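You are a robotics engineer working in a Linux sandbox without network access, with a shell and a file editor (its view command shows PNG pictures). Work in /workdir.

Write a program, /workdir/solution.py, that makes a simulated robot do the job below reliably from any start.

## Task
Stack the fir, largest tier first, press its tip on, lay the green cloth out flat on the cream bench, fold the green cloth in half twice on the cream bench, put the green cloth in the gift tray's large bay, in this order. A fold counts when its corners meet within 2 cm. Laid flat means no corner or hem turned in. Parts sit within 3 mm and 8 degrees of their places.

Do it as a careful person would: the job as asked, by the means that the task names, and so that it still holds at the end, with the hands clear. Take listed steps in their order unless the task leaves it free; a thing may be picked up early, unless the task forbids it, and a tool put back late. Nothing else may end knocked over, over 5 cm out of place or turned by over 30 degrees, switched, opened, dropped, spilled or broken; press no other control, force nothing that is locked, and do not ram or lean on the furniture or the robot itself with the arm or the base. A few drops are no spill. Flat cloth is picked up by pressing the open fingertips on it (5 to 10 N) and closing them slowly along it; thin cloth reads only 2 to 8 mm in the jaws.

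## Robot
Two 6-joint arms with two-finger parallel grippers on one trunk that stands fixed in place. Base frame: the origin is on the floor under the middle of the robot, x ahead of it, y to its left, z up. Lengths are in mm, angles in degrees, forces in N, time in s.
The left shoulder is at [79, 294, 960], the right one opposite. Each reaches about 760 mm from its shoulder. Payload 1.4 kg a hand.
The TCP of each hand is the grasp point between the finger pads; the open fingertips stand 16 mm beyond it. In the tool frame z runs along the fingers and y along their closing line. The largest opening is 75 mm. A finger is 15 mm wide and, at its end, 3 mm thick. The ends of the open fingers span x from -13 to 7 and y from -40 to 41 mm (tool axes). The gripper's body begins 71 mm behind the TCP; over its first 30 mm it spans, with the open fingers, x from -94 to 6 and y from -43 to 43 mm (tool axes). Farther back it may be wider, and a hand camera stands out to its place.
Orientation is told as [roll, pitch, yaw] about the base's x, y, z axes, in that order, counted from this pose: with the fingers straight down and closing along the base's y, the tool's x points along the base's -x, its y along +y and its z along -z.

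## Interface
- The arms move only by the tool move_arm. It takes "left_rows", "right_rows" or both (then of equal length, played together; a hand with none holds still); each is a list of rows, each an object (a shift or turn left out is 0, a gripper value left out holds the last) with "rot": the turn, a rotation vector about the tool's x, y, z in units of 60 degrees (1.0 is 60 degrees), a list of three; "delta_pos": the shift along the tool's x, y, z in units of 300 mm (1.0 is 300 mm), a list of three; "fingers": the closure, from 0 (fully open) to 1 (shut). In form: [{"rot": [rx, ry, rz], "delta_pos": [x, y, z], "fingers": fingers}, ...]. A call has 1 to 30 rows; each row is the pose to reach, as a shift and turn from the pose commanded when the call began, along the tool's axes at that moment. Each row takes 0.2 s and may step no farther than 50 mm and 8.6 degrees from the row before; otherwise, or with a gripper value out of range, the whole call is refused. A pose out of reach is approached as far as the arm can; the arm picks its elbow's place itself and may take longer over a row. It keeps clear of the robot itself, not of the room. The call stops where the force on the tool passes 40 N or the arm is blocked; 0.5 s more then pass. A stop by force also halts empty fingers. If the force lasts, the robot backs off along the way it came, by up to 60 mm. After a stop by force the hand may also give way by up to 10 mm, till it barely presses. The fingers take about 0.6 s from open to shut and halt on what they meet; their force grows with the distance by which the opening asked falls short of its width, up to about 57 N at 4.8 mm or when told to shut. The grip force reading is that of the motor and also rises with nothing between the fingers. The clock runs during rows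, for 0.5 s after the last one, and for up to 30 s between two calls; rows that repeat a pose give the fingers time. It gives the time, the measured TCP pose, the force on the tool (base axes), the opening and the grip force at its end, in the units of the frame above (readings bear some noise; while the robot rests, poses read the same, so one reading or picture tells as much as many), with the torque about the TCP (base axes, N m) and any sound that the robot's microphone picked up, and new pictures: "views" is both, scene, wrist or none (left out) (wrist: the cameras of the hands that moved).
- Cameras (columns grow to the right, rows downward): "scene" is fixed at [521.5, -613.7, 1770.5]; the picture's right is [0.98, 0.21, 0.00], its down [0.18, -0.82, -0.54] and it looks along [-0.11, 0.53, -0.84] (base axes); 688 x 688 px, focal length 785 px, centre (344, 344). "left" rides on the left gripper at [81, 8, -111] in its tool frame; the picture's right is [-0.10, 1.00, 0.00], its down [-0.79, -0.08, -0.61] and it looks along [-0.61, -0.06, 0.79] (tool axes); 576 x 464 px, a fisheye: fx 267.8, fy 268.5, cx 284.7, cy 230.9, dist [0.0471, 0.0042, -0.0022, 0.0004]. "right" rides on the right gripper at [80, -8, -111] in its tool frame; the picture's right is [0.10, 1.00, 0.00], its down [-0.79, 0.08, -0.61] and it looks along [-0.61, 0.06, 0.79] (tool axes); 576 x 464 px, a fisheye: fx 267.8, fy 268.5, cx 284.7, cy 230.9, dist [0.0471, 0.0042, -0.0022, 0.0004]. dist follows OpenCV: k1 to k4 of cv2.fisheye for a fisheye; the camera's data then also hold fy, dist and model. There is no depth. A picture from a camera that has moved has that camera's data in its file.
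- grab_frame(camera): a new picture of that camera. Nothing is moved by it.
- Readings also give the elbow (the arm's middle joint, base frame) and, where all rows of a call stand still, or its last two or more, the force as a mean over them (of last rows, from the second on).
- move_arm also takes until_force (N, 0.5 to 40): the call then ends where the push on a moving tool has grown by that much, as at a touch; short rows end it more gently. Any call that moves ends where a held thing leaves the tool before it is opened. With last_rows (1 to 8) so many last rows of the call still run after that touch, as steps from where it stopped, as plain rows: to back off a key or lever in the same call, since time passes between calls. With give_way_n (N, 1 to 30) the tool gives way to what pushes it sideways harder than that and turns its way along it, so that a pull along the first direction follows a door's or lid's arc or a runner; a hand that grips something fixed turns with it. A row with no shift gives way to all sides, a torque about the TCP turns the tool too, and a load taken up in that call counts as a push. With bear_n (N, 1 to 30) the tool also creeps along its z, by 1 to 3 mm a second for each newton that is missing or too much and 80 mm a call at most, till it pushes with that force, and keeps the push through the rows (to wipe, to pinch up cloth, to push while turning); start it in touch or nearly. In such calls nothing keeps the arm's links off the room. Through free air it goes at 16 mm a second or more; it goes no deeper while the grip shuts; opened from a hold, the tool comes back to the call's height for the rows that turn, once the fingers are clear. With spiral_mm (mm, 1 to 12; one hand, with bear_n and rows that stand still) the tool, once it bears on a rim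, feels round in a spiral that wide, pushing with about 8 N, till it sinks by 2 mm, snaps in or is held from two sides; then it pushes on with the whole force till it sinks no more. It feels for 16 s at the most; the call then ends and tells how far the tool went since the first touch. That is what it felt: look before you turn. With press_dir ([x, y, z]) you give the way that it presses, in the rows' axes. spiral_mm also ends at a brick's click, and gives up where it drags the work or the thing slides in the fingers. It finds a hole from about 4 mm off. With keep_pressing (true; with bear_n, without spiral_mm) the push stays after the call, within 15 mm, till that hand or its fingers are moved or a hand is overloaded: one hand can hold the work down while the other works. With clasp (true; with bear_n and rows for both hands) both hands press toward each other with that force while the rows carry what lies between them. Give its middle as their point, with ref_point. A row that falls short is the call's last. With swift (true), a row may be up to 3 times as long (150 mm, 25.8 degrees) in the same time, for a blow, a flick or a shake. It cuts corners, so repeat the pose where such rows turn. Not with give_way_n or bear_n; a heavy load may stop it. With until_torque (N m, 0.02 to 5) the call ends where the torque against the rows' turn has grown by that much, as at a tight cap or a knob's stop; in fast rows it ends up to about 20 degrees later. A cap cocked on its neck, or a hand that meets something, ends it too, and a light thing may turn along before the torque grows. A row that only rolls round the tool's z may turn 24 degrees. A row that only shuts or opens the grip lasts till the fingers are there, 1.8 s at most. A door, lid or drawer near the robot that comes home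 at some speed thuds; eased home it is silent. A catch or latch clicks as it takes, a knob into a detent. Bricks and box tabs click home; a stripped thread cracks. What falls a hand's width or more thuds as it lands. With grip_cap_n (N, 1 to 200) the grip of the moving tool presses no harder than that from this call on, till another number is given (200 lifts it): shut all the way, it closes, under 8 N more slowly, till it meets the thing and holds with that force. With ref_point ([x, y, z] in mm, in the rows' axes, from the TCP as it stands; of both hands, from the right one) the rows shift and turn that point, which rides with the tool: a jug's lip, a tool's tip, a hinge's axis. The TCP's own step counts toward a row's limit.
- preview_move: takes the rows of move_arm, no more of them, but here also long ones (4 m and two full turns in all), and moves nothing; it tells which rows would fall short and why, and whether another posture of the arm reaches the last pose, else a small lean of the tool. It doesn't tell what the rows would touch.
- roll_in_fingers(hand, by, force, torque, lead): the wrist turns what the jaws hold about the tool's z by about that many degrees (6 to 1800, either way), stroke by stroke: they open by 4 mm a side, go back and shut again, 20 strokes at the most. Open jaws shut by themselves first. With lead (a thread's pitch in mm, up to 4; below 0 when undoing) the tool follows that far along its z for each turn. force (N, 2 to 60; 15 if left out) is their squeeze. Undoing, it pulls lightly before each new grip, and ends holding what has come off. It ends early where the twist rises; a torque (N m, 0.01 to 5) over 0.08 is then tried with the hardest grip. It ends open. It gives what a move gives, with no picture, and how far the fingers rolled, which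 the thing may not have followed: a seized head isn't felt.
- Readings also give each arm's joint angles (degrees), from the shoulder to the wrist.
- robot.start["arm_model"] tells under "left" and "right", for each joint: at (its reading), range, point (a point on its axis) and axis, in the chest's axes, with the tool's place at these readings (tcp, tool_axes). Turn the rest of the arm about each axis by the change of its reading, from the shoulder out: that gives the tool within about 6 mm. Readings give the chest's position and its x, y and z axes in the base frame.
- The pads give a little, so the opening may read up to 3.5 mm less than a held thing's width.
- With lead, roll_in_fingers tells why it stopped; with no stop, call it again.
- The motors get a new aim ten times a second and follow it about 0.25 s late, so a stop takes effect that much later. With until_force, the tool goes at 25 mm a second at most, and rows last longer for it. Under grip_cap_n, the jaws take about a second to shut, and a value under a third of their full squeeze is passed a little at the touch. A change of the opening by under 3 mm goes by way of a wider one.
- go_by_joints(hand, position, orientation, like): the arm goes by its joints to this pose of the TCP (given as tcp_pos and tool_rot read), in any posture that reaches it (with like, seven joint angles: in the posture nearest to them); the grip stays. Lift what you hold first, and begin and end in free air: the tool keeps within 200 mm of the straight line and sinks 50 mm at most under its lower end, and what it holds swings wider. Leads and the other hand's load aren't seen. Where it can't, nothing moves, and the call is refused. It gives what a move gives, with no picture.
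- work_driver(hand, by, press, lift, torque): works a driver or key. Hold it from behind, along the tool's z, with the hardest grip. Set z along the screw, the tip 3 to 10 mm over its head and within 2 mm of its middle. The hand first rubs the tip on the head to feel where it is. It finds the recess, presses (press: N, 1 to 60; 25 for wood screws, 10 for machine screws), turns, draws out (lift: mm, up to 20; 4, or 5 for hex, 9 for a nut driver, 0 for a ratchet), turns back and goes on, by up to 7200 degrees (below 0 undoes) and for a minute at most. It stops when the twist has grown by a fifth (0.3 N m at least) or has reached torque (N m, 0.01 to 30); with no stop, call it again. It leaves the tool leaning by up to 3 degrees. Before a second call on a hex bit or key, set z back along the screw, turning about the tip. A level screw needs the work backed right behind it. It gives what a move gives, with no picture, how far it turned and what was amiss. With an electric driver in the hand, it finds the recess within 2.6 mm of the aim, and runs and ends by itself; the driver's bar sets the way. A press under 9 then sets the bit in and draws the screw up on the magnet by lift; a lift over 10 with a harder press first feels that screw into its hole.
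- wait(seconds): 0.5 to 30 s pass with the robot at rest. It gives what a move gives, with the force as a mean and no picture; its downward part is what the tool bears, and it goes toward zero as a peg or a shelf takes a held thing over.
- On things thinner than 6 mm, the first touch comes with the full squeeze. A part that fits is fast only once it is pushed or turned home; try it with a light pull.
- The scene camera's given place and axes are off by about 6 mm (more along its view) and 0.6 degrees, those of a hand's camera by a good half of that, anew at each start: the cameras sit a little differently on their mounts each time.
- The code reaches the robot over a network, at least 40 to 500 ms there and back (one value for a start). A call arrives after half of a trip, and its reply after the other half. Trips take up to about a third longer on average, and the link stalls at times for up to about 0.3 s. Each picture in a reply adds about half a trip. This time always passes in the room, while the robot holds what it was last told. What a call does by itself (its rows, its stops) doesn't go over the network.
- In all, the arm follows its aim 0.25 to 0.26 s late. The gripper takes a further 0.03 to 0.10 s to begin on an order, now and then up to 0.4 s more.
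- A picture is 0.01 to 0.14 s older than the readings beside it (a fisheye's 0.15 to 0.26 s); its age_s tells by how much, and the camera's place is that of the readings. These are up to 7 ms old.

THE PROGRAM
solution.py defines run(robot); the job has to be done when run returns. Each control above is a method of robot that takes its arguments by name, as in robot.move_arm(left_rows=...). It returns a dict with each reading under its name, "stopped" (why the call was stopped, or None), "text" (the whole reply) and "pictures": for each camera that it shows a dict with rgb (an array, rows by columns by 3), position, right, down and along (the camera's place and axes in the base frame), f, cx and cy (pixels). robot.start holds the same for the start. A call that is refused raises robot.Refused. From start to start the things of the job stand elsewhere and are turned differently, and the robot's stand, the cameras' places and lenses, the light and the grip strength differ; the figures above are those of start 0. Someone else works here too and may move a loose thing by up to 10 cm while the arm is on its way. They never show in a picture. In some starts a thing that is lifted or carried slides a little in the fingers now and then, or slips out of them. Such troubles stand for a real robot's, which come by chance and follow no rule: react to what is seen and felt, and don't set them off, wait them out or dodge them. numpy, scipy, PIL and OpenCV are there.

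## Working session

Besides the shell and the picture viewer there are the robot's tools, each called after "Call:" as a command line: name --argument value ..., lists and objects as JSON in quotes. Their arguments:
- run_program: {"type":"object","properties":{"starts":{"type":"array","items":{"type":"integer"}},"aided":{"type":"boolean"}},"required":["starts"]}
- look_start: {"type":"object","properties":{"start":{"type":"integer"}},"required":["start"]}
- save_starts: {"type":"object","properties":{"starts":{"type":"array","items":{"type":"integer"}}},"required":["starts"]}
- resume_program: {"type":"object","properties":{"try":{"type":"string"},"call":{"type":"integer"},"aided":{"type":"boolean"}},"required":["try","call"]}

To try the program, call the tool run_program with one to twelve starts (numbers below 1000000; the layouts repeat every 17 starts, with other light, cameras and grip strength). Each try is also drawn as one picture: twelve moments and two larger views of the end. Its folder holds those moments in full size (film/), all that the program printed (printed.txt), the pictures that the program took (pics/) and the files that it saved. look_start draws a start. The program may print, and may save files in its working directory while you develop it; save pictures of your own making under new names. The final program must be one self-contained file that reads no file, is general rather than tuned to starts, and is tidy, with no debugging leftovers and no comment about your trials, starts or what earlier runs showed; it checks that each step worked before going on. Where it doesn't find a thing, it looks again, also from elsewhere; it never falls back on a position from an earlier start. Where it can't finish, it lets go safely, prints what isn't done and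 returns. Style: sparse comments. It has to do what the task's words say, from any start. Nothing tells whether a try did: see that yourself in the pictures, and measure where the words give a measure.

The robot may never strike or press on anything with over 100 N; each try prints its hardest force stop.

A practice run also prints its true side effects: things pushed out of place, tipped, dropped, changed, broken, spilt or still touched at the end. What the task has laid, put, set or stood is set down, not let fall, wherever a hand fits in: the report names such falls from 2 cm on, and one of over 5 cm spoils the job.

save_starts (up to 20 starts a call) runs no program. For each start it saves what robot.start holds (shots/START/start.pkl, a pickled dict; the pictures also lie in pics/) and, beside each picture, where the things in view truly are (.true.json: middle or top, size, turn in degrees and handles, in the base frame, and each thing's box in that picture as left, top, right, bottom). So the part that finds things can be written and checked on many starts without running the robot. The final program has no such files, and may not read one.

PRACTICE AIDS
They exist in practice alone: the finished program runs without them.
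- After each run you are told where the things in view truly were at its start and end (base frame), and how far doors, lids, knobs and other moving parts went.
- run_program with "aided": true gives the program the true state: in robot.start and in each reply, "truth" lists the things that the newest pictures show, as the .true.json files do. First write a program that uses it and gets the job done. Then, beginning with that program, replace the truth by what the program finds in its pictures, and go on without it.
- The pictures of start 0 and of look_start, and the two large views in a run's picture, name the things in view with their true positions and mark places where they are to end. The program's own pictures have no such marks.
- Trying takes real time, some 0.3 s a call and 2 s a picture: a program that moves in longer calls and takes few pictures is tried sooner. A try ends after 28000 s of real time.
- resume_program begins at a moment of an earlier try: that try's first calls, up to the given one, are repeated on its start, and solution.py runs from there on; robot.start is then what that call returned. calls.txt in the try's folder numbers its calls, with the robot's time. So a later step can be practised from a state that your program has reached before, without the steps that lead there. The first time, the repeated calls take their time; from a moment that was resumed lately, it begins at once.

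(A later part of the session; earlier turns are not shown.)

```bash
cd /workdir; cat src/d_cell.py src/f_shape.py
```

```text
# ------------------------------------------------------- moving and looking

class Cell:
    """The robot and what it knows of the bench."""

    def __init__(self, robot):
        self.robot = robot
        self.left, self.right = Hand('left', robot.start), Hand('right', robot.start)
        self.hands = self.left, self.right
        self.camera = View(robot.start['pictures']['scene'])
        self.bench = self.tray = self.post = None
        self.parts = {}
        self.heard = ''

    def other(self, hand):
        return self.right if hand is self.left else self.left

    def drive(self, tracks, **options):
        """Play rows of (position, rotation, gap), given as read. Tells whether they ran to the end."""
        count = max(len(track) for track in tracks.values())
        views = options.pop('views', None)
        for first in range(0, count, 30):
            rows = {}
            for hand, track in tracks.items():
                p0, R0 = hand.aim
                track = (track + track[-1:] * count)[first:min(first + 30, count)]
                rows[hand.side + '_rows'] = [
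                    {'delta_pos': (R0.T @ (p + R @ TCP - p0 - R0 @ TCP) / 300).tolist(),
                     'rot': (turn_of(R0.T @ R) / 60).tolist(),
                     'fingers': float(np.clip(1 - gap / 75, 0, 1))} for p, R, gap in track]
                hand.aim, hand.gap = track[-1][:2], track[-1][2]
            if views and first + 30 >= count:
                options['views'] = views
            self.reply = self.robot.move_arm(**rows, **options)
            self.heard += self.reply.get('heard', '')
            cut = bool(self.reply['stopped']) or 'out of reach' in self.reply['text']
            for hand in self.hands:
                hand.read(self.reply)
                if hand in tracks and cut:
                    hand.aim, hand.adrift = hand.reading, True
            for hand in tracks: trace(self, hand, count, options)  #dev
            if cut:
                return False
        return True

    def follow(self, ways, step=30.0, swing=7.0, rest=0, **options):
        """Move hands together through true poses (position, rotation[, gap]) on straight lines."""
        knots = {}
        for hand, way in ways.items():
            knots[hand] = [(*hand.aim, hand.gap)]
            for p, R, *gap in way:
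                knots[hand].append((*hand.as_read(p, R), gap[0] if gap else knots[hand][-1][2]))
        tracks = {hand: [] for hand in ways}
        for legs in zip(*(zip(k, k[1:]) for k in knots.values())):
            rows = max(max(norm(b[0] - a[0]) / step, norm(turn_of(a[1].T @ b[1])) / swing) for a, b in legs)
            for track, (a, b) in zip(tracks.values(), legs):
                for t in np.linspace(0, 1, max(1, int(np.ceil(rows - 0.1))) + 1)[1:]:
                    track.append((a[0] + t * (b[0] - a[0]), a[1] @ turn(t * turn_of(a[1].T @ b[1])),
                                  a[2] + t * (b[2] - a[2])))
        return self.drive({hand: track + track[-1:] * rest for hand, track in tracks.items()}, **options)

    def glide(self, hand, *pose, **options):
        return self.follow({hand: [pose]}, **options)

    def grip(self, hand, gap, **options):
        return self.drive({hand: [(*hand.aim, gap)] * 2}, **options)

    def clearance(self, hand, p, R, gap, without=None, alone=False):
        """The room that an arm has at a pose, the bench's top aside."""
        links, balls = link_balls(hand.side, p, R), hand_balls(p, R, gap)
        if hand.load:
            balls = np.vstack([balls, [[*at(p[:2] + hand.load * heading(a), p[2]), 2] for a in range(0, 360, 45)]])
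        # The robot guards its own body by the pose that it reads.
        read = np.column_stack([p - hand.bias[:3] + (balls[:, :3] - p) @ turn(hand.bias[3:]), balls[:, 3]])
        gaps = [block_gap(balls, PLATFORM) - 5, block_gap(read, PLATFORM) - 12, ball_gap(balls, links[:8])]
        balls = np.vstack([balls, links[4:]])
        if not alone:
            gaps.append(ball_gap(balls, arm_balls(self.other(hand).side, *self.other(hand).reading, 75)))
        if self.bench is not None:
            gaps.append(BENCH_SIZE[0] / 2 - (local(self.bench, balls)[:, 0] + balls[:, 3]).max())
            gaps.append(tray_gap(balls, self.tray))
        pillars = [(centre, part.radius, BENCH_Z + part.height) for part, centre in self.parts.items()]
        if self.post is not None:
            pillars += [(self.post, *size) for size in FIR_ENVELOPE]
        return min(gaps + [pillar_gap(balls, *pillar) for pillar in pillars if pillar[0] is not without])

    def route(self, hand, p, R, gap):
        """Read poses on a way by the joints, arching as high and wide as it must."""
        start, goal = solve_arm(hand.side, *hand.aim), solve_arm(hand.side, *hand.as_read(p, R))
        t, rng = np.linspace(0, 1, 61)[:, None], np.random.default_rng(0)
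        ramp = np.clip(np.minimum(t, 1 - t) * 4, 0, 1)
        rise = np.array([0, -1, 0, 1, 0, 0])
        detours = [(arch * rise, arch * rise) for arch in (0, 6, 12, 20, 30, 42)]
        detours += list(rng.uniform(5, 35, (70, 2, 1)) * rise + rng.normal(0, [12, 5, 18, 8, 15, 20], (70, 2, 6)))
        best = None
        for rank, (first, last) in enumerate(detours):
            s = np.clip((t - 0.17) / 0.66, 0, 1) if rank else t
            qs = start + s * (goal - start) + ramp * (first + s * (last - first))
            qs[1:-1] = np.clip(qs[1:-1], *(JOINT_RANGE + [-2, 2]).T)
            poses = [pose_arm(hand.side, q)[2] for q in qs]
            room = np.array([min(self.clearance(hand, *pose, max(gap, hand.width)),
                                 (hand_balls(*pose, 75) @ [0, 0, 1, -1]).min() - BENCH_Z - 15) for pose in poses[::2]])
            ends = np.minimum(np.where(t[::2, 0] < 0.5, room[0], room[-1]) - 3, 25)
            lack = min((room - ends - ramp[::2, 0] * (25 - ends)).min(), 0)
            if best is None or lack > best[0] + 1:
                best = lack, poses
            if best[0] >= -1 - 0.05 * rank:
                break
        if best[0] < -2: say('   route lack', round(best[0], 1))  #dev
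        return best[1]

    def travel(self, hand, p, R, gap=None, step=42.0, again=True, **options):
        """Go through free air to a true pose."""
        gap = hand.gap if gap is None else gap
        if hand.adrift:
            self.restate_aim(hand)
        poses = [hand.aim] + self.route(hand, p, R, gap)[1:]
        cost = np.cumsum([0] + [max(norm(b[0] - a[0]) / step, norm(turn_of(a[1].T @ b[1])) / 8, 1e-6)
                                for a, b in zip(poses, poses[1:])])
        track = []
        for mark in np.interp(np.linspace(0, cost[-1], int(cost[-1]) + 2)[1:], cost, np.arange(len(cost))):
            i = min(int(mark), len(poses) - 2)
            (pa, Ra), (pb, Rb), t = poses[i], poses[i + 1], mark - i
            track.append((pa + t * (pb - pa), Ra @ turn(t * turn_of(Ra.T @ Rb)), gap))
        return (self.drive({hand: track + track[-1:]}, **options)
                or again and not hand.load and self.travel(hand, p, R, gap, step / 2, False, **options))

    def restate_aim(self, hand):
        """Rows count from the last commanded pose, which is known only roughly after a move was cut short."""
        q = np.clip(solve_arm(hand.side, *hand.aim), *JOINT_RANGE.T)
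        p, R = pose_arm(hand.side, q)[2]
        try:
            self.reply = self.robot.go_by_joints(
                hand=hand.side, position=(p + R @ TCP).tolist(),
                orientation=Rotation.from_matrix(R @ DOWN).as_euler('xyz', degrees=True).tolist())
        except self.robot.Refused:
            say('   RESTATE refused')  #dev
            return
        hand.read(self.reply)
        hand.adrift = bool(self.reply['stopped'])
        hand.aim = hand.reading if hand.adrift else (p, R)
        say('   RESTATE'); trace(self, hand, 0, {})  #dev

    def hide_robot(self, view, hands):
        """Mark what the platform and these arms cover in a view."""
        view = view.posed(view.t, view.R)
        shape = view.blind.shape
        rays = view.rays(grid([1.5, 1.5], shape, 4)[..., ::-1])
        hidden = screened(view.t, view.t + rays, np.vstack([hand.balls for hand in hands]))
        frame, size, low, high = PLATFORM
        ends = [(at(frame[:2] + k * (size / 2 + 6), z) - view.t) / (rays + 1e-9) for k, z in ((-1, low), (1, high))]
        hidden |= np.maximum(np.minimum(*ends).max(-1), 0) < np.maximum(*ends).min(-1)
        view.blind = view.blind | (cv2.resize(np.uint8(hidden), shape[::-1], interpolation=cv2.INTER_NEAREST) > 0)
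        return view

    def picture(self, camera):
        """The picture that came with the last move, else a new one."""
        picture = self.reply['pictures'].pop(camera, None)
        return picture or self.robot.grab_frame(camera=camera)['pictures'][camera]

    def glance(self, hand, learn=True):
        """The hand's view, placed by the edges of bench and tray; view.hand is the hand's true pose."""
        view, (p, R) = hand.eye(self.picture(hand.side)), hand.reading
        twist, cov = hand.error(p, R)
        view.blind = self.hide_robot(view.moved(twist, p), [self.other(hand)]).blind
        points, inward = room_edges(self.bench, self.tray, local(self.tray, view.t))
        blind = view.blind | view.gripper | (cv2.dilate(np.uint8(view.green > 0.15), np.ones((7, 7))) > 0)

        def draw(x):
            trial = view.moved(twist + x, p)
            return trial.project(points), trial.normals(points, inward)

        x, info, matched = fit_edges(view.grey, blind, draw, cov, 25, noise=1.5)
        shown = (~pick(blind, draw(x)[0])).sum()
        say('   glance', hand.side, matched.sum(), '/', shown, 'twist', twist, 'x', x, 'sd', np.sqrt(np.diag(cov))[:3], np.sqrt(np.diag(np.linalg.inv(np.linalg.inv(cov) + info)))[:3])  #dev
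        if matched.sum() < max(15, 0.55 * shown):
            x = np.zeros(6)
        elif learn:
            own = np.linalg.inv(info + 1e-4 * np.eye(6))
            hand.learn(twist + x + own @ np.linalg.solve(cov, x), own)
        view = view.moved(twist + x, p)
        view.hand = p + (twist + x)[:3], turn((twist + x)[3:]) @ R
        return view

    def stand_aside(self, hand, points):
        """Take an arm out of the scene camera's view of some points."""
        def hidden(balls):
            return screened(self.camera.t, points, balls).mean()

        outward, here = np.sign(SHOULDER[hand.side][1]), hand.pose[0]
        options = []
        for swing in (-25, 0, 25, 50, 75):
            for radius, z, lean in ((215, 985.0, 8), (300, 985.0, 8), (330, 1150.0, 40)):
                p = at(SHOULDER[hand.side][:2] + radius * heading(outward * swing), z)
                R = attitude(outward * swing, lean)
                options.append((hidden(arm_balls(hand.side, p, R, 75)) + 1e-6 * norm(p - here) - 1e-5 * min(swing, 0), p, R))
        least, p, R = min(options, key=lambda option: option[0])
        if hidden(hand.balls) > least:
            self.travel(hand, p, R)

    def make_way(self, hand):
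        """Draw an arm back over its own side."""
        outward = np.sign(SHOULDER[hand.side][1])
        p = hand.pose[0]
        if outward * p[1] < 270 or p[2] < 950:
            self.travel(hand, at(SHOULDER[hand.side][:2] + 215 * heading(outward * 25), 985.0), attitude(outward * 25, 8))

    def overlook(self, points):
        """The scene camera's view, with the arms clear of some points."""
        for hand in self.hands:
            self.stand_aside(hand, points)
        self.reply = {'pictures': {}}
        view = View(self.picture('scene')).posed(self.camera.t, self.camera.R)
        return self.hide_robot(view, self.hands)

    def bench_points(self):
        return at(place(self.bench, grid(-BENCH_SIZE / 2 + 20, BENCH_SIZE / 2, 45).reshape(-1, 2)), BENCH_Z)

    def on_bench(self, points, margin=0.0):
        return (np.abs(local(self.bench, points)) < BENCH_SIZE / 2 - margin).all(-1)

    def learn_room(self):
        """Find bench and tray, then let both hands find themselves over them."""
        for far in (800, 500, 650):
            room = find_room(self.overlook(at(grid([200, -500], [far, 500], 50).reshape(-1, 2), BENCH_Z)))
            if room:
                break
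        else:
            raise Failed('the bench and the tray were not found')
        self.camera, self.bench, self.tray = room
        say('room', self.bench, self.tray)  #dev

    def warm_up(self, hand):
        """First fixes of a hand's true pose, from high above."""
        outward = np.sign(SHOULDER[hand.side][1])
        for x, y, z, yaw in ((410, 200, 980, 0), (380, 140, 900, -35), (410, 260, 940, 25), (370, 120, 980, -20)):
            if len(hand.fixes) >= 2:
                return
            self.make_way(self.other(hand))
            self.travel(hand, np.array([x, outward * y, z + 30.0 * (outward < 0)]), attitude(outward * yaw, 14), 75, views='wrist')
            self.glance(hand)
        if not hand.fixes:
            raise Failed(f'the {hand.side} camera does not see the bench')

    def press(self, poses, force):
        """Lower hands onto what lies at their poses and bear on it. Returns the poses that do so."""
        self.follow({hand: [(p + 7 * UP, R)] for hand, (p, R) in poses.items()}, step=14, rest=2)
        free = {hand: 0.6 * hand.force[2] for hand in poses}
        aims = {hand: (p + (p - hand.pose[0]) * [0.6, 0.6, 0], R) for hand, (p, R) in poses.items()}
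        for _ in range(6):
            self.follow({hand: [hand.pushing(*aims[hand], force)] for hand in poses}, step=5, rest=2)
            lack = {hand: 0.4 * (aims[hand][0][2] - hand.pose[0][2]) + 0.35 * (force + free[hand] - hand.force[2])
                    for hand in poses}
            if all(abs(depth) < 0.5 + 0.06 * force for depth in lack.values()):
                break
            aims = {hand: (p - lack[hand] * UP, R) for hand, (p, R) in aims.items()}
        return aims


# ------------------------------------------------------- the cloth's shape

CLOTH_SIZE = np.array([372.0, 298.0])
HELD_WIDTH = 0.6


def find_outline(view, bench, z=BENCH_Z + 1):
    """The largest green patch on the bench as counter-clockwise points 2 mm apart, or None."""
    low = -BENCH_SIZE / 2 - 10
    cells = at(place(bench, grid(low, -low, 1.0)), z)
    green = cv2.GaussianBlur(view.sample(view.green, cells), (0, 0), 1.0)
    if (green > 0.07).sum() < 8000:
        return None
    mask = np.uint8(green > 0.4 * np.median(green[green > 0.07]))
    mask = cv2.morphologyEx(cv2.morphologyEx(mask, cv2.MORPH_OPEN, np.ones((3, 3))), cv2.MORPH_CLOSE, np.ones((9, 9)))
    contour = max(cv2.findContours(mask, cv2.RETR_EXTERNAL, cv2.CHAIN_APPROX_NONE)[0], key=cv2.contourArea)
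    points = gaussian_filter1d(contour[:, 0, ::-1] + low, 1.5, axis=0, mode='wrap')
    length = np.cumsum(norm(points - np.roll(points, 1, 0)))
    points = np.column_stack([np.interp(np.arange(length[0], length[-1], 2), length, c) for c in points.T])
    return place(bench, points) if area(points) > 8000 else None


def area(polygon):
    return cv2.contourArea(np.float32(polygon))


def centroid(polygon):
    moments = cv2.moments(np.float32(polygon))
    return np.array([moments['m10'], moments['m01']]) / moments['m00']


def depth_in(polygon, point):
    return cv2.pointPolygonTest(np.float32(polygon), tuple(map(float, point)), True)


def outward_normals(outline):
    return -perp(unit(np.roll(outline, -4, 0) - np.roll(outline, 4, 0)))


def fit_sheet(outline, shown, size, expected=None):
    """Corners of the sheet of this size whose hems run along most of the outline; the first side is size[0] long."""
    normals, middle = outward_normals(outline) * shown[:, None], centroid(outline)
    angles, offsets = np.arange(0, 360, 2), np.arange(-120, 121, 2.0)
    facing = heading(angles) @ normals.T > np.cos(np.radians(17))
    reach = heading(angles) @ (outline - middle).T
    shift = heading(angles[:90]) @ (np.zeros(2) if expected is None else expected[:2] - middle)
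    bands = []
    for width in size:
        votes = np.array([np.exp(-((r[f, None] - width / 2 - offsets) / 9) ** 2).sum(0) for r, f in zip(reach, facing)])
        votes = np.sqrt(votes[:90] + 10) + np.sqrt(votes[90:, ::-1] + 10)
        votes -= np.minimum(np.abs(offsets - shift[:, None]) * (0.01 if expected is None else 0.08), 3.5)
        bands.append((votes.max(1), offsets[votes.argmax(1)]))
    skew = wrap(angles[:90, None] - angles[:90] - 90, 180)
    merit = bands[0][0][:, None] + bands[1][0] - (skew / 5) ** 2
    if expected is not None:
        merit -= 3 * (np.abs(wrap(angles[:90, None] - expected[2], 180)) > 45)
    i, j = np.unravel_index(merit.argmax(), merit.shape)
    sign = np.sign(perp(heading(angles[i])) @ heading(angles[j]))
    axes = np.array([heading(angles[i]), sign * heading(angles[j])])
    corners = middle + np.linalg.solve(axes, (box(size) + [bands[0][1][i], sign * bands[1][1][j]]).T).T
    return np.array([hem_crossing(outline, normals, *np.roll(corners, 1 - k, 0)[:3]) for k in range(4)])


def hem_crossing(outline, normals, before, corner, after):
    """Where the two hems would meet, judged from their stretches nearest to the corner."""
    rows, values = [], []
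    for end, side in ((before, 1), (after, -1)):
        u = unit(end - corner)
        n = side * perp(u)
        s, d = (outline - corner) @ u, (outline - corner) @ n
        usable = (normals @ n > 0.94) & (np.abs(d) < 20) & (s > 0) & (s < norm(end - corner))
        A, line = np.column_stack([np.ones(len(s)), s / 100]), np.zeros(2)
        for spread in (15, 8, 5, 4):
            weights = usable * np.exp(-s / 60) / (1 + ((d - A @ line) / spread) ** 4)
            line = np.linalg.solve(A.T @ (A * weights[:, None]) + np.diag([0.01, 0.3]), A.T @ (weights * d))
        rows.append(n - u * line[1] / 100)
        values.append(line[0])
    return corner + np.linalg.solve(rows, values)


class Flap:
    """A corner that is missing from the outline, taken to be turned in over a straight crease."""

    def __init__(self, sheet, k):
        self.corner = sheet.corners[k]
        self.inward = unit(unit(sheet.corners[k - 1] - self.corner) + unit(sheet.corners[k - 3] - self.corner))
        normals = heading(bearing(-self.inward) + np.arange(-45, 46, 3))
        depths = self.corner @ normals.T - (sheet.inner @ normals.T).max(0)
        self.depth, self.normal = depths.max(), normals[depths.argmax()]


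class Sheet:
    """The cloth as it lies: its outline, and the corners that it would have if it lay flat."""

    def __init__(self, outline, shown, size, expected=None):
        self.outline, self.shown, self.size = outline, shown, size
        self.corners = fit_sheet(outline, shown, size, expected)
        c = self.corners
        self.frame = np.array([*c.mean(0), bearing(c[1] + c[2] - c[0] - c[3])])
        self.inner = np.array([p for p in outline if depth_in(c, p) > -12] + [self.frame[:2]])
        self.flaps = sorted((Flap(self, k) for k in range(4)), key=lambda flap: -flap.depth)

    def facing(self, yaw):
        """The frame and the size, turned by quarter turns to point nearest to a yaw, and the corners in that order."""
        turns = int(round(wrap(yaw - self.frame[2]) / 90))
        frame = np.array([*self.frame[:2], yaw + wrap(self.frame[2] - yaw, 90)])
        return frame, np.roll(self.size, turns), np.roll(self.corners, -turns, 0)

    def spots(self, margin, step):
        """Points on the cloth, at least so far from its outline."""
        points = grid(self.outline.min(0), self.outline.max(0), step).reshape(-1, 2)
        return points[[depth_in(self.outline[::3], point) > margin for point in points]]

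    def shows_in(self, view):
        """Whether a hand's view has the outline where it was."""
        normals = outward_normals(self.outline)
        inside, outside = (at(self.outline + k * normals, BENCH_Z + 2) for k in (-9, 9))
        blind = view.blind | view.gripper
        shown = self.shown & ~view.sample(blind, inside) & ~view.sample(blind, outside) & (norm(self.outline - view.t[:2]) < 240)
        right = (view.sample(view.green, inside) > 0.04) & (view.sample(view.green, outside) < 0.06)
        say('   shows', shown.sum(), round(right[shown].mean(), 2))  #dev
        return (right & shown).sum() >= 0.3 * shown.sum()
```

```bash
cd /workdir; cat src/g_strokes.py; cat dev/xlib.py dev/x8.py dev/t6.py dev/t4.py dev/build.sh
```

```text
# ------------------------------------------------------ hands on the cloth

def touch_pose(xy, height, R):
    """The pose whose fingertips are at a height over a point of the bench."""
    corner = lowest_corner(R) * (abs(R[2, 0]) > 0.05)
    return at(xy, BENCH_Z + height) - corner * [0.6, 0.6, 1], R


def pinch_stances(twists):
    return [(attitude(yaw + twist, lean), 0.1 * abs(lean) + 0.15 * abs(twist))
            for yaw in (90, 270) for twist in twists for lean in range(-30, 41, 5)]


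# A stance is a rotation, counted from a station's bearing, and its cost.
SHUT_STANCES = [(attitude(yaw, lean) @ turn([0, 0, spin]), 0.1 * lean) for yaw in range(0, 360, 20)
                for lean in (10, 20, 30, 40) for spin in (0, 90, 180, 270)]
PINCH_STANCES = pinch_stances([0])
LOOSE_STANCES = pinch_stances([-30, -15, 0, 15, 30])
TILTS = at(grid([-84, -84], [85, 85], 4).reshape(-1, 2), 0.0)


class Stroke:
    """One hand's part in a move: stations (x, y, height, bearing) and the stances that would do at them."""

    def __init__(self, stations, gap, stances):
        self.stations, self.gap, self.stances = np.array(stations, float), gap, stances
        self.hand = self.stance = None

    def moved(self, old, new):
        stroke = copy.copy(self)
        stroke.stations = np.column_stack([place(new, local(old, self.stations)), self.stations[:, 2:] + [0, new[2] - old[2]]])
        return stroke

    def then(self, other):
        return Stroke(np.vstack([self.stations, other.stations]), self.gap, self.stances)

    def pose(self, k, rise=0.0):
        x, y, height, angle = self.stations[k]
        return touch_pose([x, y], height + rise, turn([0, 0, angle]) @ self.stance)

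    def merits(self, hand):
        turns, costs = map(np.array, zip(*self.stances))
        spare = np.full(len(turns), 15.0)
        for x, y, height, angle in np.vstack([self.stations, self.stations + [0, 0, 45, 0]]):
            spare = np.minimum(spare, slack(hand.side, at([x, y], BENCH_Z + height), turn([0, 0, angle]) @ turns))
            if spare.max() < 4:
                break
        return np.where(spare >= 4, 0.5 * spare - costs, -np.inf)

    def choices(self, cell, hand):
        """The best ways for a hand to do it, as (merit, stroke, the arm's spheres at each station)."""
        merits, found = self.merits(hand), []
        for i in np.argsort(-merits)[:min(70, np.isfinite(merits).sum())]:
            stroke = copy.copy(self)
            stroke.hand, stroke.stance = hand, self.stances[i][0]
            poses = [stroke.pose(k) for k in range(len(self.stations))]
            room = min(cell.clearance(hand, *pose, self.gap, alone=True) for pose in poses)
            if room > 10:
                found.append((merits[i] + 0.2 * min(room, 25), stroke, [arm_balls(hand.side, *pose, self.gap) for pose in poses]))
        return found

    def in_reach(self):
        return all(self.hand.reaches(*self.pose(k, rise)) for k in range(len(self.stations)) for rise in (0, 40))


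def cast_strokes(cell, strokes, count=1):
    """The best few ways to give one or two strokes to the hands, as (merit, strokes with hand and stance)."""
    options, best = [], []
    for hands in (cell.hands, cell.hands[::-1]):
        if all(np.isfinite(stroke.merits(hand)).any() for stroke, hand in zip(strokes, hands)):
            options += itertools.product(*(stroke.choices(cell, hand) for stroke, hand in zip(strokes, hands)))
    for option in sorted(options, key=lambda option: -sum(choice[0] for choice in option)):
        merits, cast, balls = zip(*option)
        if len(best) == count and sum(merits) <= best[-1][0]:
            break
        room = min(ball_gap(*pair) for pair in zip(*balls)) if len(cast) > 1 else 30
        if room > 14 and all(stroke.in_reach() for stroke in cast):
            best = sorted(best + [(sum(merits) - 0.3 * max(30 - room, 0), cast)], key=lambda entry: -entry[0])[:count]
    return best


def tilted_way(hand, poses):
    """The poses, each tilted as far as the arm needs to reach it."""
    turns = Rotation.from_rotvec(TILTS, degrees=True).as_matrix()
    spare = np.array([slack(hand.side, p, turns @ R) for p, R in (hand.as_read(*pose) for pose in poses)])
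    wanted = np.minimum(np.arange(len(poses)) + 1, 4.5)
    tilts = np.zeros((len(poses), 3))
    for _ in range(3):
        tilts[1:-1] = gaussian_filter1d(tilts, 0.8, axis=0, mode='nearest')[1:-1]
        tilts = TILTS[(np.minimum(spare, wanted[:, None]) - 0.05 * cdist(tilts, TILTS)).argmax(1)]
    return [(p, turn(tilt) @ R) for (p, R), tilt in zip(poses, tilts)]


def ways_margin(cell, ways):
    """The least room or joint slack on ways that the hands go together."""
    margins = []
    for poses in zip(*ways.values()):
        for hand, pose in zip(ways, poses):
            margins += [slack(hand.side, *hand.as_read(*pose)), cell.clearance(hand, *pose, 20, alone=True) - 8]
        if len(ways) > 1:
            margins.append(ball_gap(*(arm_balls(hand.side, *pose, 20) for hand, pose in zip(ways, poses))) - 12)
    say('   margins', np.reshape(margins, (-1, 3 * len(ways) - 1)).min(0), np.reshape(margins, (-1, 3 * len(ways) - 1)).argmin(0))  #dev
    return min(margins)


def stages(*frames):
    """Planar frames some 30 mm apart, through the given ones."""
    legs = [np.linspace(a, b, int(norm((b - a) * [1, 1, 3]) / 30) + 2)[1:] for a, b in zip(frames, frames[1:])]
    return np.vstack([frames[0], *legs])


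def carried(spots, frames):
    """The tracks of some spots that ride with the frames."""
    return np.stack([place(frame, local(frames[0], spots)) for frame in frames], -2)


def strain(mass, tracks):
    """How far cloth that moves on some tracks would be ahead of the fingers or beside them, and so apt to bunch."""
    line = np.linspace(tracks[0], tracks[-1], 7)[:, None, :-1]
    steps = np.diff(mass, axis=1)
    front, aside = dot(mass[:, :-1] - line, unit(steps)), dot(mass[:, :-1] - line, perp(unit(steps)))
    return np.sqrt(np.average((np.maximum(front, -0.1 * front) + 0.6 * np.abs(aside)).min(0) ** 2, weights=norm(steps) + 1e-9))


def bite(yaw, slope, slant, spin=-90):
    """Jaws above and below a hem. They point along the yaw, downward by a slope and along the hem by a slant."""
    return attitude(yaw, 90 - slope) @ turn([0, 0, spin]) @ turn([0, -slant, 0])


def finger_choices(cell, hand, track, apart):
    """Ways for a shut hand's tip along a track, leaning to the side that apart names, as (merit, poses, spheres)."""
    tilts = TILTS[(norm(TILTS) < 56) & (TILTS % 8 == 0).all(1)]
    turns, found = Rotation.from_rotvec(tilts, degrees=True).as_matrix(), []
    for yaw in range(-150, 181, 30):
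        stances = turns @ attitude(yaw, 0)
        spare = np.array([np.minimum(*(slack(hand.side, at(xy, BENCH_Z + z), stances) for z in (0, 40))) for xy in track])
        for splay in (0, 16, 32) if apart.any() else (0,):
            lean = wish = splay * np.cross(UP, at(apart, 0.0))
            for _ in range(2):
                best = (np.minimum(spare, 9) - 0.1 * cdist(lean, tilts)).argmax(1)
                lean = gaussian_filter1d(tilts[best], 0.8, axis=0, mode='nearest')
            if spare[np.arange(len(track)), best].min() < 5:
                continue
            poses = [touch_pose(xy, 1.0, turn(tilt) @ attitude(yaw, 0)) for xy, tilt in zip(track, lean)]
            room = min(cell.clearance(hand, *pose, 0, alone=True) for pose in poses)
            if room > 10:
                merit = 0.3 * min(room, 25) - 0.1 * norm(lean).max() - 0.1 * norm(lean - wish).max() - 0.005 * abs(yaw)
                found.append((merit, poses, [arm_balls(hand.side, *pose, 0) for pose in poses]))
    return found


def finger_ways(cell, tracks):
    """Give one or two tracks on the bench to the shut hands. Returns their poses, or None."""
    options = []
    for hands in (cell.hands, cell.hands[::-1]):
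        if (any(norm(track - SHOULDER[hand.side][:2]).max() > 650 for hand, track in zip(hands, tracks))
                or ((tracks[0] - tracks[-1])[:, 1] * np.sign(SHOULDER[hands[0].side][1])).min() < -10):
            continue
        choices = [finger_choices(cell, hand, track, unit(track - other)) for hand, track, other in zip(hands, tracks, tracks[::-1])]
        for option in itertools.product(*choices):
            merits, ways, balls = zip(*option)
            room = min(ball_gap(*pair) for pair in zip(*balls)) if len(ways) > 1 else 50
            if room > 25:
                options.append((sum(merits) + 0.2 * min(room, 50), dict(zip(hands, ways))))
    for _, ways in sorted(options, key=lambda option: -option[0]):
        if all(slack(hand.side, *hand.as_read(*pose)) > 2 for hand, way in ways.items() for pose in way):
            return ways
    return None


class Lift:
    """The hands pinch the cloth, hoist it till it hangs free, and lay it down trailing behind them.

    Its frames lie midway between the pinches and point along the trailing cloth. At the end the
    fingers lean back by tilt, open to release and draw out from the cloth by draw.
    """

    def __init__(self, grips, trail, goals, hang, tilt=0.0, release=40.0, draw=0.0, floor=0.0, over=40.0, level=True, low=8.0, taut=0.0):
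        self.grips, self.goals, self.hang = grips, goals, hang
        self.frame = np.array([*np.mean([grip.stations[0, :2] for grip in grips], 0), trail])
        self.tilt, self.release, self.draw, self.floor, self.over, self.level = tilt, release, draw, floor, over, level
        self.low, self.taut = low, taut
        self.cast = self.goal = self.legs = None

    def plan(self, cell):
        """Choose a goal, hands and stances. Tells whether there are any that do."""
        for goal in self.goals:
            strokes = [grip.then(grip.moved(self.frame, goal)) if self.level else grip for grip in self.grips]
            for _, cast in cast_strokes(cell, strokes, 8):
                ways, ends = self.ways(cast, goal)
                if ways_margin(cell, ways) > 0:
                    self.cast, self.goal = cast, goal
                    self.legs = [{hand: way[a:b] for hand, way in ways.items()} for a, b in zip(ends, ends[1:])]
                    say('plan', self.frame, goal, [(s.hand.side, Rotation.from_matrix(s.pose(0)[1] @ DOWN).as_euler('xyz', degrees=True), Rotation.from_matrix(ways[s.hand][ends[2] - 1][1] @ DOWN).as_euler('xyz', degrees=True)) for s in cast])  #dev
                    return True
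        return False

    def ways(self, cast, goal):
        """The hands' poses, and where the hoisting, the laying and the leaving begin and end among them."""
        start, end, back = at(self.frame, 0.0), at(goal, self.floor), at(heading(goal[2]), 0.0)
        high = (self.hang + self.over) * UP
        top = end + (self.hang + 35) * back + high
        knots = [start, at(start + 0.35 * (top - start), 0.0) + high, top, end + (self.hang - 30) * back + (self.hang - 25) * UP,
                 end + self.low * UP, end - self.draw * back + 24 * UP, end - self.draw * back + 50 * UP]
        legs = [[start]] + [np.linspace(a, b, int(norm(b - a) / 30) + 2)[1:] for a, b in zip(knots, knots[1:])]
        ends = np.cumsum([len(leg) for leg in legs])[[0, 2, 4, 6]]
        swing, ways = wrap(goal[2] - self.frame[2]), {}
        for stroke in cast:
            (p, R), poses = stroke.pose(0), []
            for k, middle in enumerate(np.vstack(legs), 1):
                about = turn(np.interp(k, [3, ends[1]], [0, swing]) * UP)
                tilt = turn(np.interp(k, ends[1:3], [0, self.tilt]) * np.cross(back, UP))
                poses.append((middle + about @ (p - start + np.interp(k, [2, 5], [0, self.taut / 2]) * at(unit(stroke.stations[0, :2] - start[:2]), 0.0)), tilt @ about @ R))
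            ways[stroke.hand] = tilted_way(stroke.hand, poses)
        return ways, ends


CAMS = {0: [521.5, -613.7, 1770.5], 1: [372.6, -1211.0, 1659.7], 2: [624.9, -1571.3, 1806.6], 3: [464.9, -1012.9, 1949.3], 4: [541.3, 654.4, 1662.6], 5: [495.0, 741.3, 1519.6], 6: [213.9, -777.4, 1666.1], 7: [552.3, 870.9, 1549.3], 8: [58.1, 837.9, 1484.3], 9: [291.2, -887.2, 1470.5], 10: [572.0, 682.7, 1718.8], 11: [458.2, -754.1, 1652.9], 12: [675.0, 655.3, 1686.7], 13: [506.8, 692.4, 1680.7], 14: [335.0, -895.3, 1414.1], 15: [661.9, -830.5, 1424.7], 16: [613.0, 672.9, 1626.8], 22: [85.1, -712.2, 1690.9], 39: [486.9, -1230.2, 1707.0], 56: [-91.2, -1307.6, 2136.5], 73: [-97.4, -837.8, 1449.9], 90: [569.4, -1301.0, 1577.3], 107: [-257.2, -1306.9, 2057.9], 124: [-84.1, -1197.5, 1610.6], 141: [-38.8, -874.2, 1444.6], 158: [-80.6, -831.1, 1473.8], 175: [273.8, -999.3, 1409.9], 192: [446.2, -939.5, 1515.1]}
def start_no(robot):
    return min(CAMS, key=lambda s: norm(np.array(CAMS[s]) - robot.start['pictures']['scene']['position']))
def setup(robot, hands=('left', 'right')):
    cell = Cell(robot); cell.learn_room()
    g = robot.truth['gift tray']; tg = np.array([*g['centre'][:2], 0]); cell.W = lambda p: place(cell.tray, local(tg, p))
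    cell.post = cell.W(np.array(tg[:2]) + [-115, 50])
    for h in hands: cell.warm_up(getattr(cell, h))
    return cell
def look(cell, tag, aside=True):
    if aside: view = cell.overlook(cell.bench_points())
    else:
        cell.reply = {'pictures': {}}; view = View(cell.picture('scene')).posed(cell.camera.t, cell.camera.R)
    t = cell.robot.truth['green cloth']; P = cell.W(t['own_corners'])
    say('LOOK', tag, np.round(at(P, np.array(t['own_corners'])[:, 2])).astype(int).tolist(), t['lies_open'], t['top_z']); stash(cell, tag, view, corners=P)
    return P
def on_cloth(xy, z, R):
    return at(xy, z + 1) - lowest_corner(R) * [0.6 * (abs(R[2, 0]) > 0.05)] * [1, 1, 0] - lowest_corner(R) * UP, R
def jaws(cell, hand, stations, prefer=0):
    best = -1e9, None
    for flip in (90, -90):
        for lean in range(-25, 41, 5):
            poses = [on_cloth(xy, z, attitude(b + flip, lean)) for xy, z, b in stations]
            spare = min(slack(hand.side, *hand.as_read(*pose)) for pose in poses)
            room = min(cell.clearance(hand, *pose, 75, alone=True) for pose in poses)
            merit = 0.4 * min(spare, 12) + 5 * min(spare, 0) + min(room, 15) - 0.15 * abs(lean - prefer)
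            if merit > best[0]: best = merit, [R for _, R in poses], flip, lean, spare, room
    say('jaws', hand.side, best[2:])
    return best[1]
def hover(cell, hand, xy, R, gap=75):
    cell.travel(hand, *on_cloth(xy, BENCH_Z + 55, R), gap, views='wrist')
    stash(cell, 'hover', cell.glance(hand))
def pinch(cell, spots, gap, force, rows=6, shift=None):
    cell.follow({h: [(*on_cloth(xy, BENCH_Z + 35, R), gap)] for h, (xy, R) in spots.items()})
    aims = cell.press({h: on_cloth(xy, BENCH_Z, R) for h, (xy, R) in spots.items()}, force)
    cell.follow({h: [(*h.pushing(p + (0 if shift is None else t * at(shift[h], 0.)), R, force), gap * (1 - t)) for t in np.linspace(0, 1, rows + 1)[1:]] for h, (p, R) in aims.items()}, rest=1)
    say('PINCH', [h.width for h in spots])
def wrist(cell, hand, tag):
    view = hand.eye(cell.picture(hand.side)); view.hand = hand.pose; stash(cell, tag, view)
VAR = dict(y0=20, drapes=4, turn=20, most=50, gap=50, taut=0, reach=50, arc=0.42)
def snap(C, tag):
    cell = C.cell; cell.reply = {'pictures': {}}; view = View(cell.picture('scene')).posed(cell.camera.t, cell.camera.R)
    t = cell.robot.truth.get('green cloth'); say('SNAP', tag, t and np.int32(t['own_corners']).tolist())
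    stash(cell, tag, view, raw=np.mean([h.pose[0] for h in cell.hands if h.gap < 1] or [cell.right.pose[0]], 0), half=max(C.size) * .5 + 90)
def seen(cloth, view, tag='look'):
    cell = cloth.cell; t = cell.robot.truth.get('green cloth'); S = cloth.sheet; kw = {}
    say('SHEET', S.frame, [round(f.depth) for f in S.flaps], np.round(norm(S.corners - np.roll(S.corners, -1, 0))), 'area', round(area(S.outline) / np.prod(S.size), 3))
    if t and 'gift tray' in cell.robot.truth:
        tg = np.array([*cell.robot.truth['gift tray']['centre'][:2], 0]); T = np.array(t['own_corners']); kw['corners'] = P = place(cell.tray, local(tg, T))
        say('TRUE', np.round(at(P, T[:, 2])).astype(int).tolist(), t['lies_open'], t['top_z'])
    stash(cell, tag, view, centre=S.frame[:2], polys=[S.corners], half=max(S.size) * 0.5 + 80, **kw)
def peek(cloth, hand, tag):
    if VAR.get('peek'): wrist(cloth.cell, hand, tag)
def cloth_job(C, v):
    VAR.update(turn=(20, 8)[v % 2], most=(50, 95)[v // 2 % 2], reach=(45, 60, 35)[v % 3])
    say('VAR', VAR)
    C.flatten(); step('f'); C.fold_hanging(); step('g'); C.fold_over(); step('p'); C.pack()
def experiment(robot):
    cell = Cell(robot); cell.learn_room(); Fir(cell).build()
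    step('c'); C = Cloth(cell); C.look(); cloth_job(C, start_no(robot))
from t4 import *
exec(open('x8.py').read())
for s in map(int,sys.argv[1:]):
    C,cell=mk(s); dry(C); t=time.time()
    try: cloth_job(C,s)
    except Failed as e: print('FAILED',e)
    print('==',s,round(time.time()-t))
from lib import *
VERB[0]=1
exec(open('xlib.py').read())
import lib; lib.VAR=VAR; lib.snap=lib.wrist=lambda *a:None
class Rb: pass
def mk(s):
    d,t=load(s); r=Rb(); r.start=d; cell=Cell(r); cell.camera=trueview(s); cell.bench=np.array([*t['cream bench']['top'][:2],0]); cell.tray=np.array([*t['gift tray']['centre'][:2],0]); cell.post=cell.tray[:2]+[-115,50]
    fr=lambda t:(lambda P:np.array([*P[2],bearing(P[0]-P[2])]))(np.array(t['green cloth']['own_corners'])[:,:2])
    o=place(fr(t),local(fr(load(5)[1]),find_outline(trueview(5),np.array([457,-95,0.]))))
    C=Cloth(cell); C.sheet=Sheet(o,np.ones(len(o),bool),CLOTH_SIZE); return C,cell
def ideal(frame,size,cut=0):
    b=box(size)
    if cut: b=np.array([b[0],b[1],b[2]-[0,cut],b[2]-[cut,0],b[3]])
    o=place(frame,sides(b,2,1)[0]); return Sheet(o,np.ones(len(o),bool),np.array(size,float),frame)
def dry(C):
    cell=C.cell; C.pinch=lambda c:True; C.carry=lambda l:None; C.n=0
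    def look(e): C.sheet=ideal(np.array(e),C.size)
    def tow(ways,frames,force):
        e=C.sheet.frame; e=np.array([*place(frames[-1],local(frames[0],e)),e[2]+frames[-1][2]-frames[0][2]])
        if force==9: C.n+=1; C.sheet=ideal(np.array([*e[:2],wrap(e[2],180)]),C.size,120*(C.n==1))
        else: C.sheet=Sheet(place(frames[-1],local(frames[0],C.sheet.outline)),C.sheet.shown,C.size,e)
        return True
    def follow(ways,**k):
        for h,w in ways.items():
            sl=min(slack(h.side,*q[:2]) for q in w); room=min(cell.clearance(h,*q[:2],20) for q in w)
            if sl<4 or room<15: say('   TIGHT',h.side,w[-1][0],round(sl),round(room))
            h.aim=h.reading=w[-1][:2]; h.width=3
        return True
    cell.follow=follow; cell.travel=lambda h,p,R,*a,**k: follow({h:[(p,R)]}); cell.glance=lambda h:None
    C.look,C.tow=look,tow
#!/bin/bash
cd /workdir
if [ "$1" = final ]; then cat src/[a-z]_*.py | grep -v '#dev$' > solution.py
else cat src/[a-z]_*.py "$@" dev/devtail.py > solution.py; fi
python3 -m py_compile solution.py && wc -l solution.py; date
```

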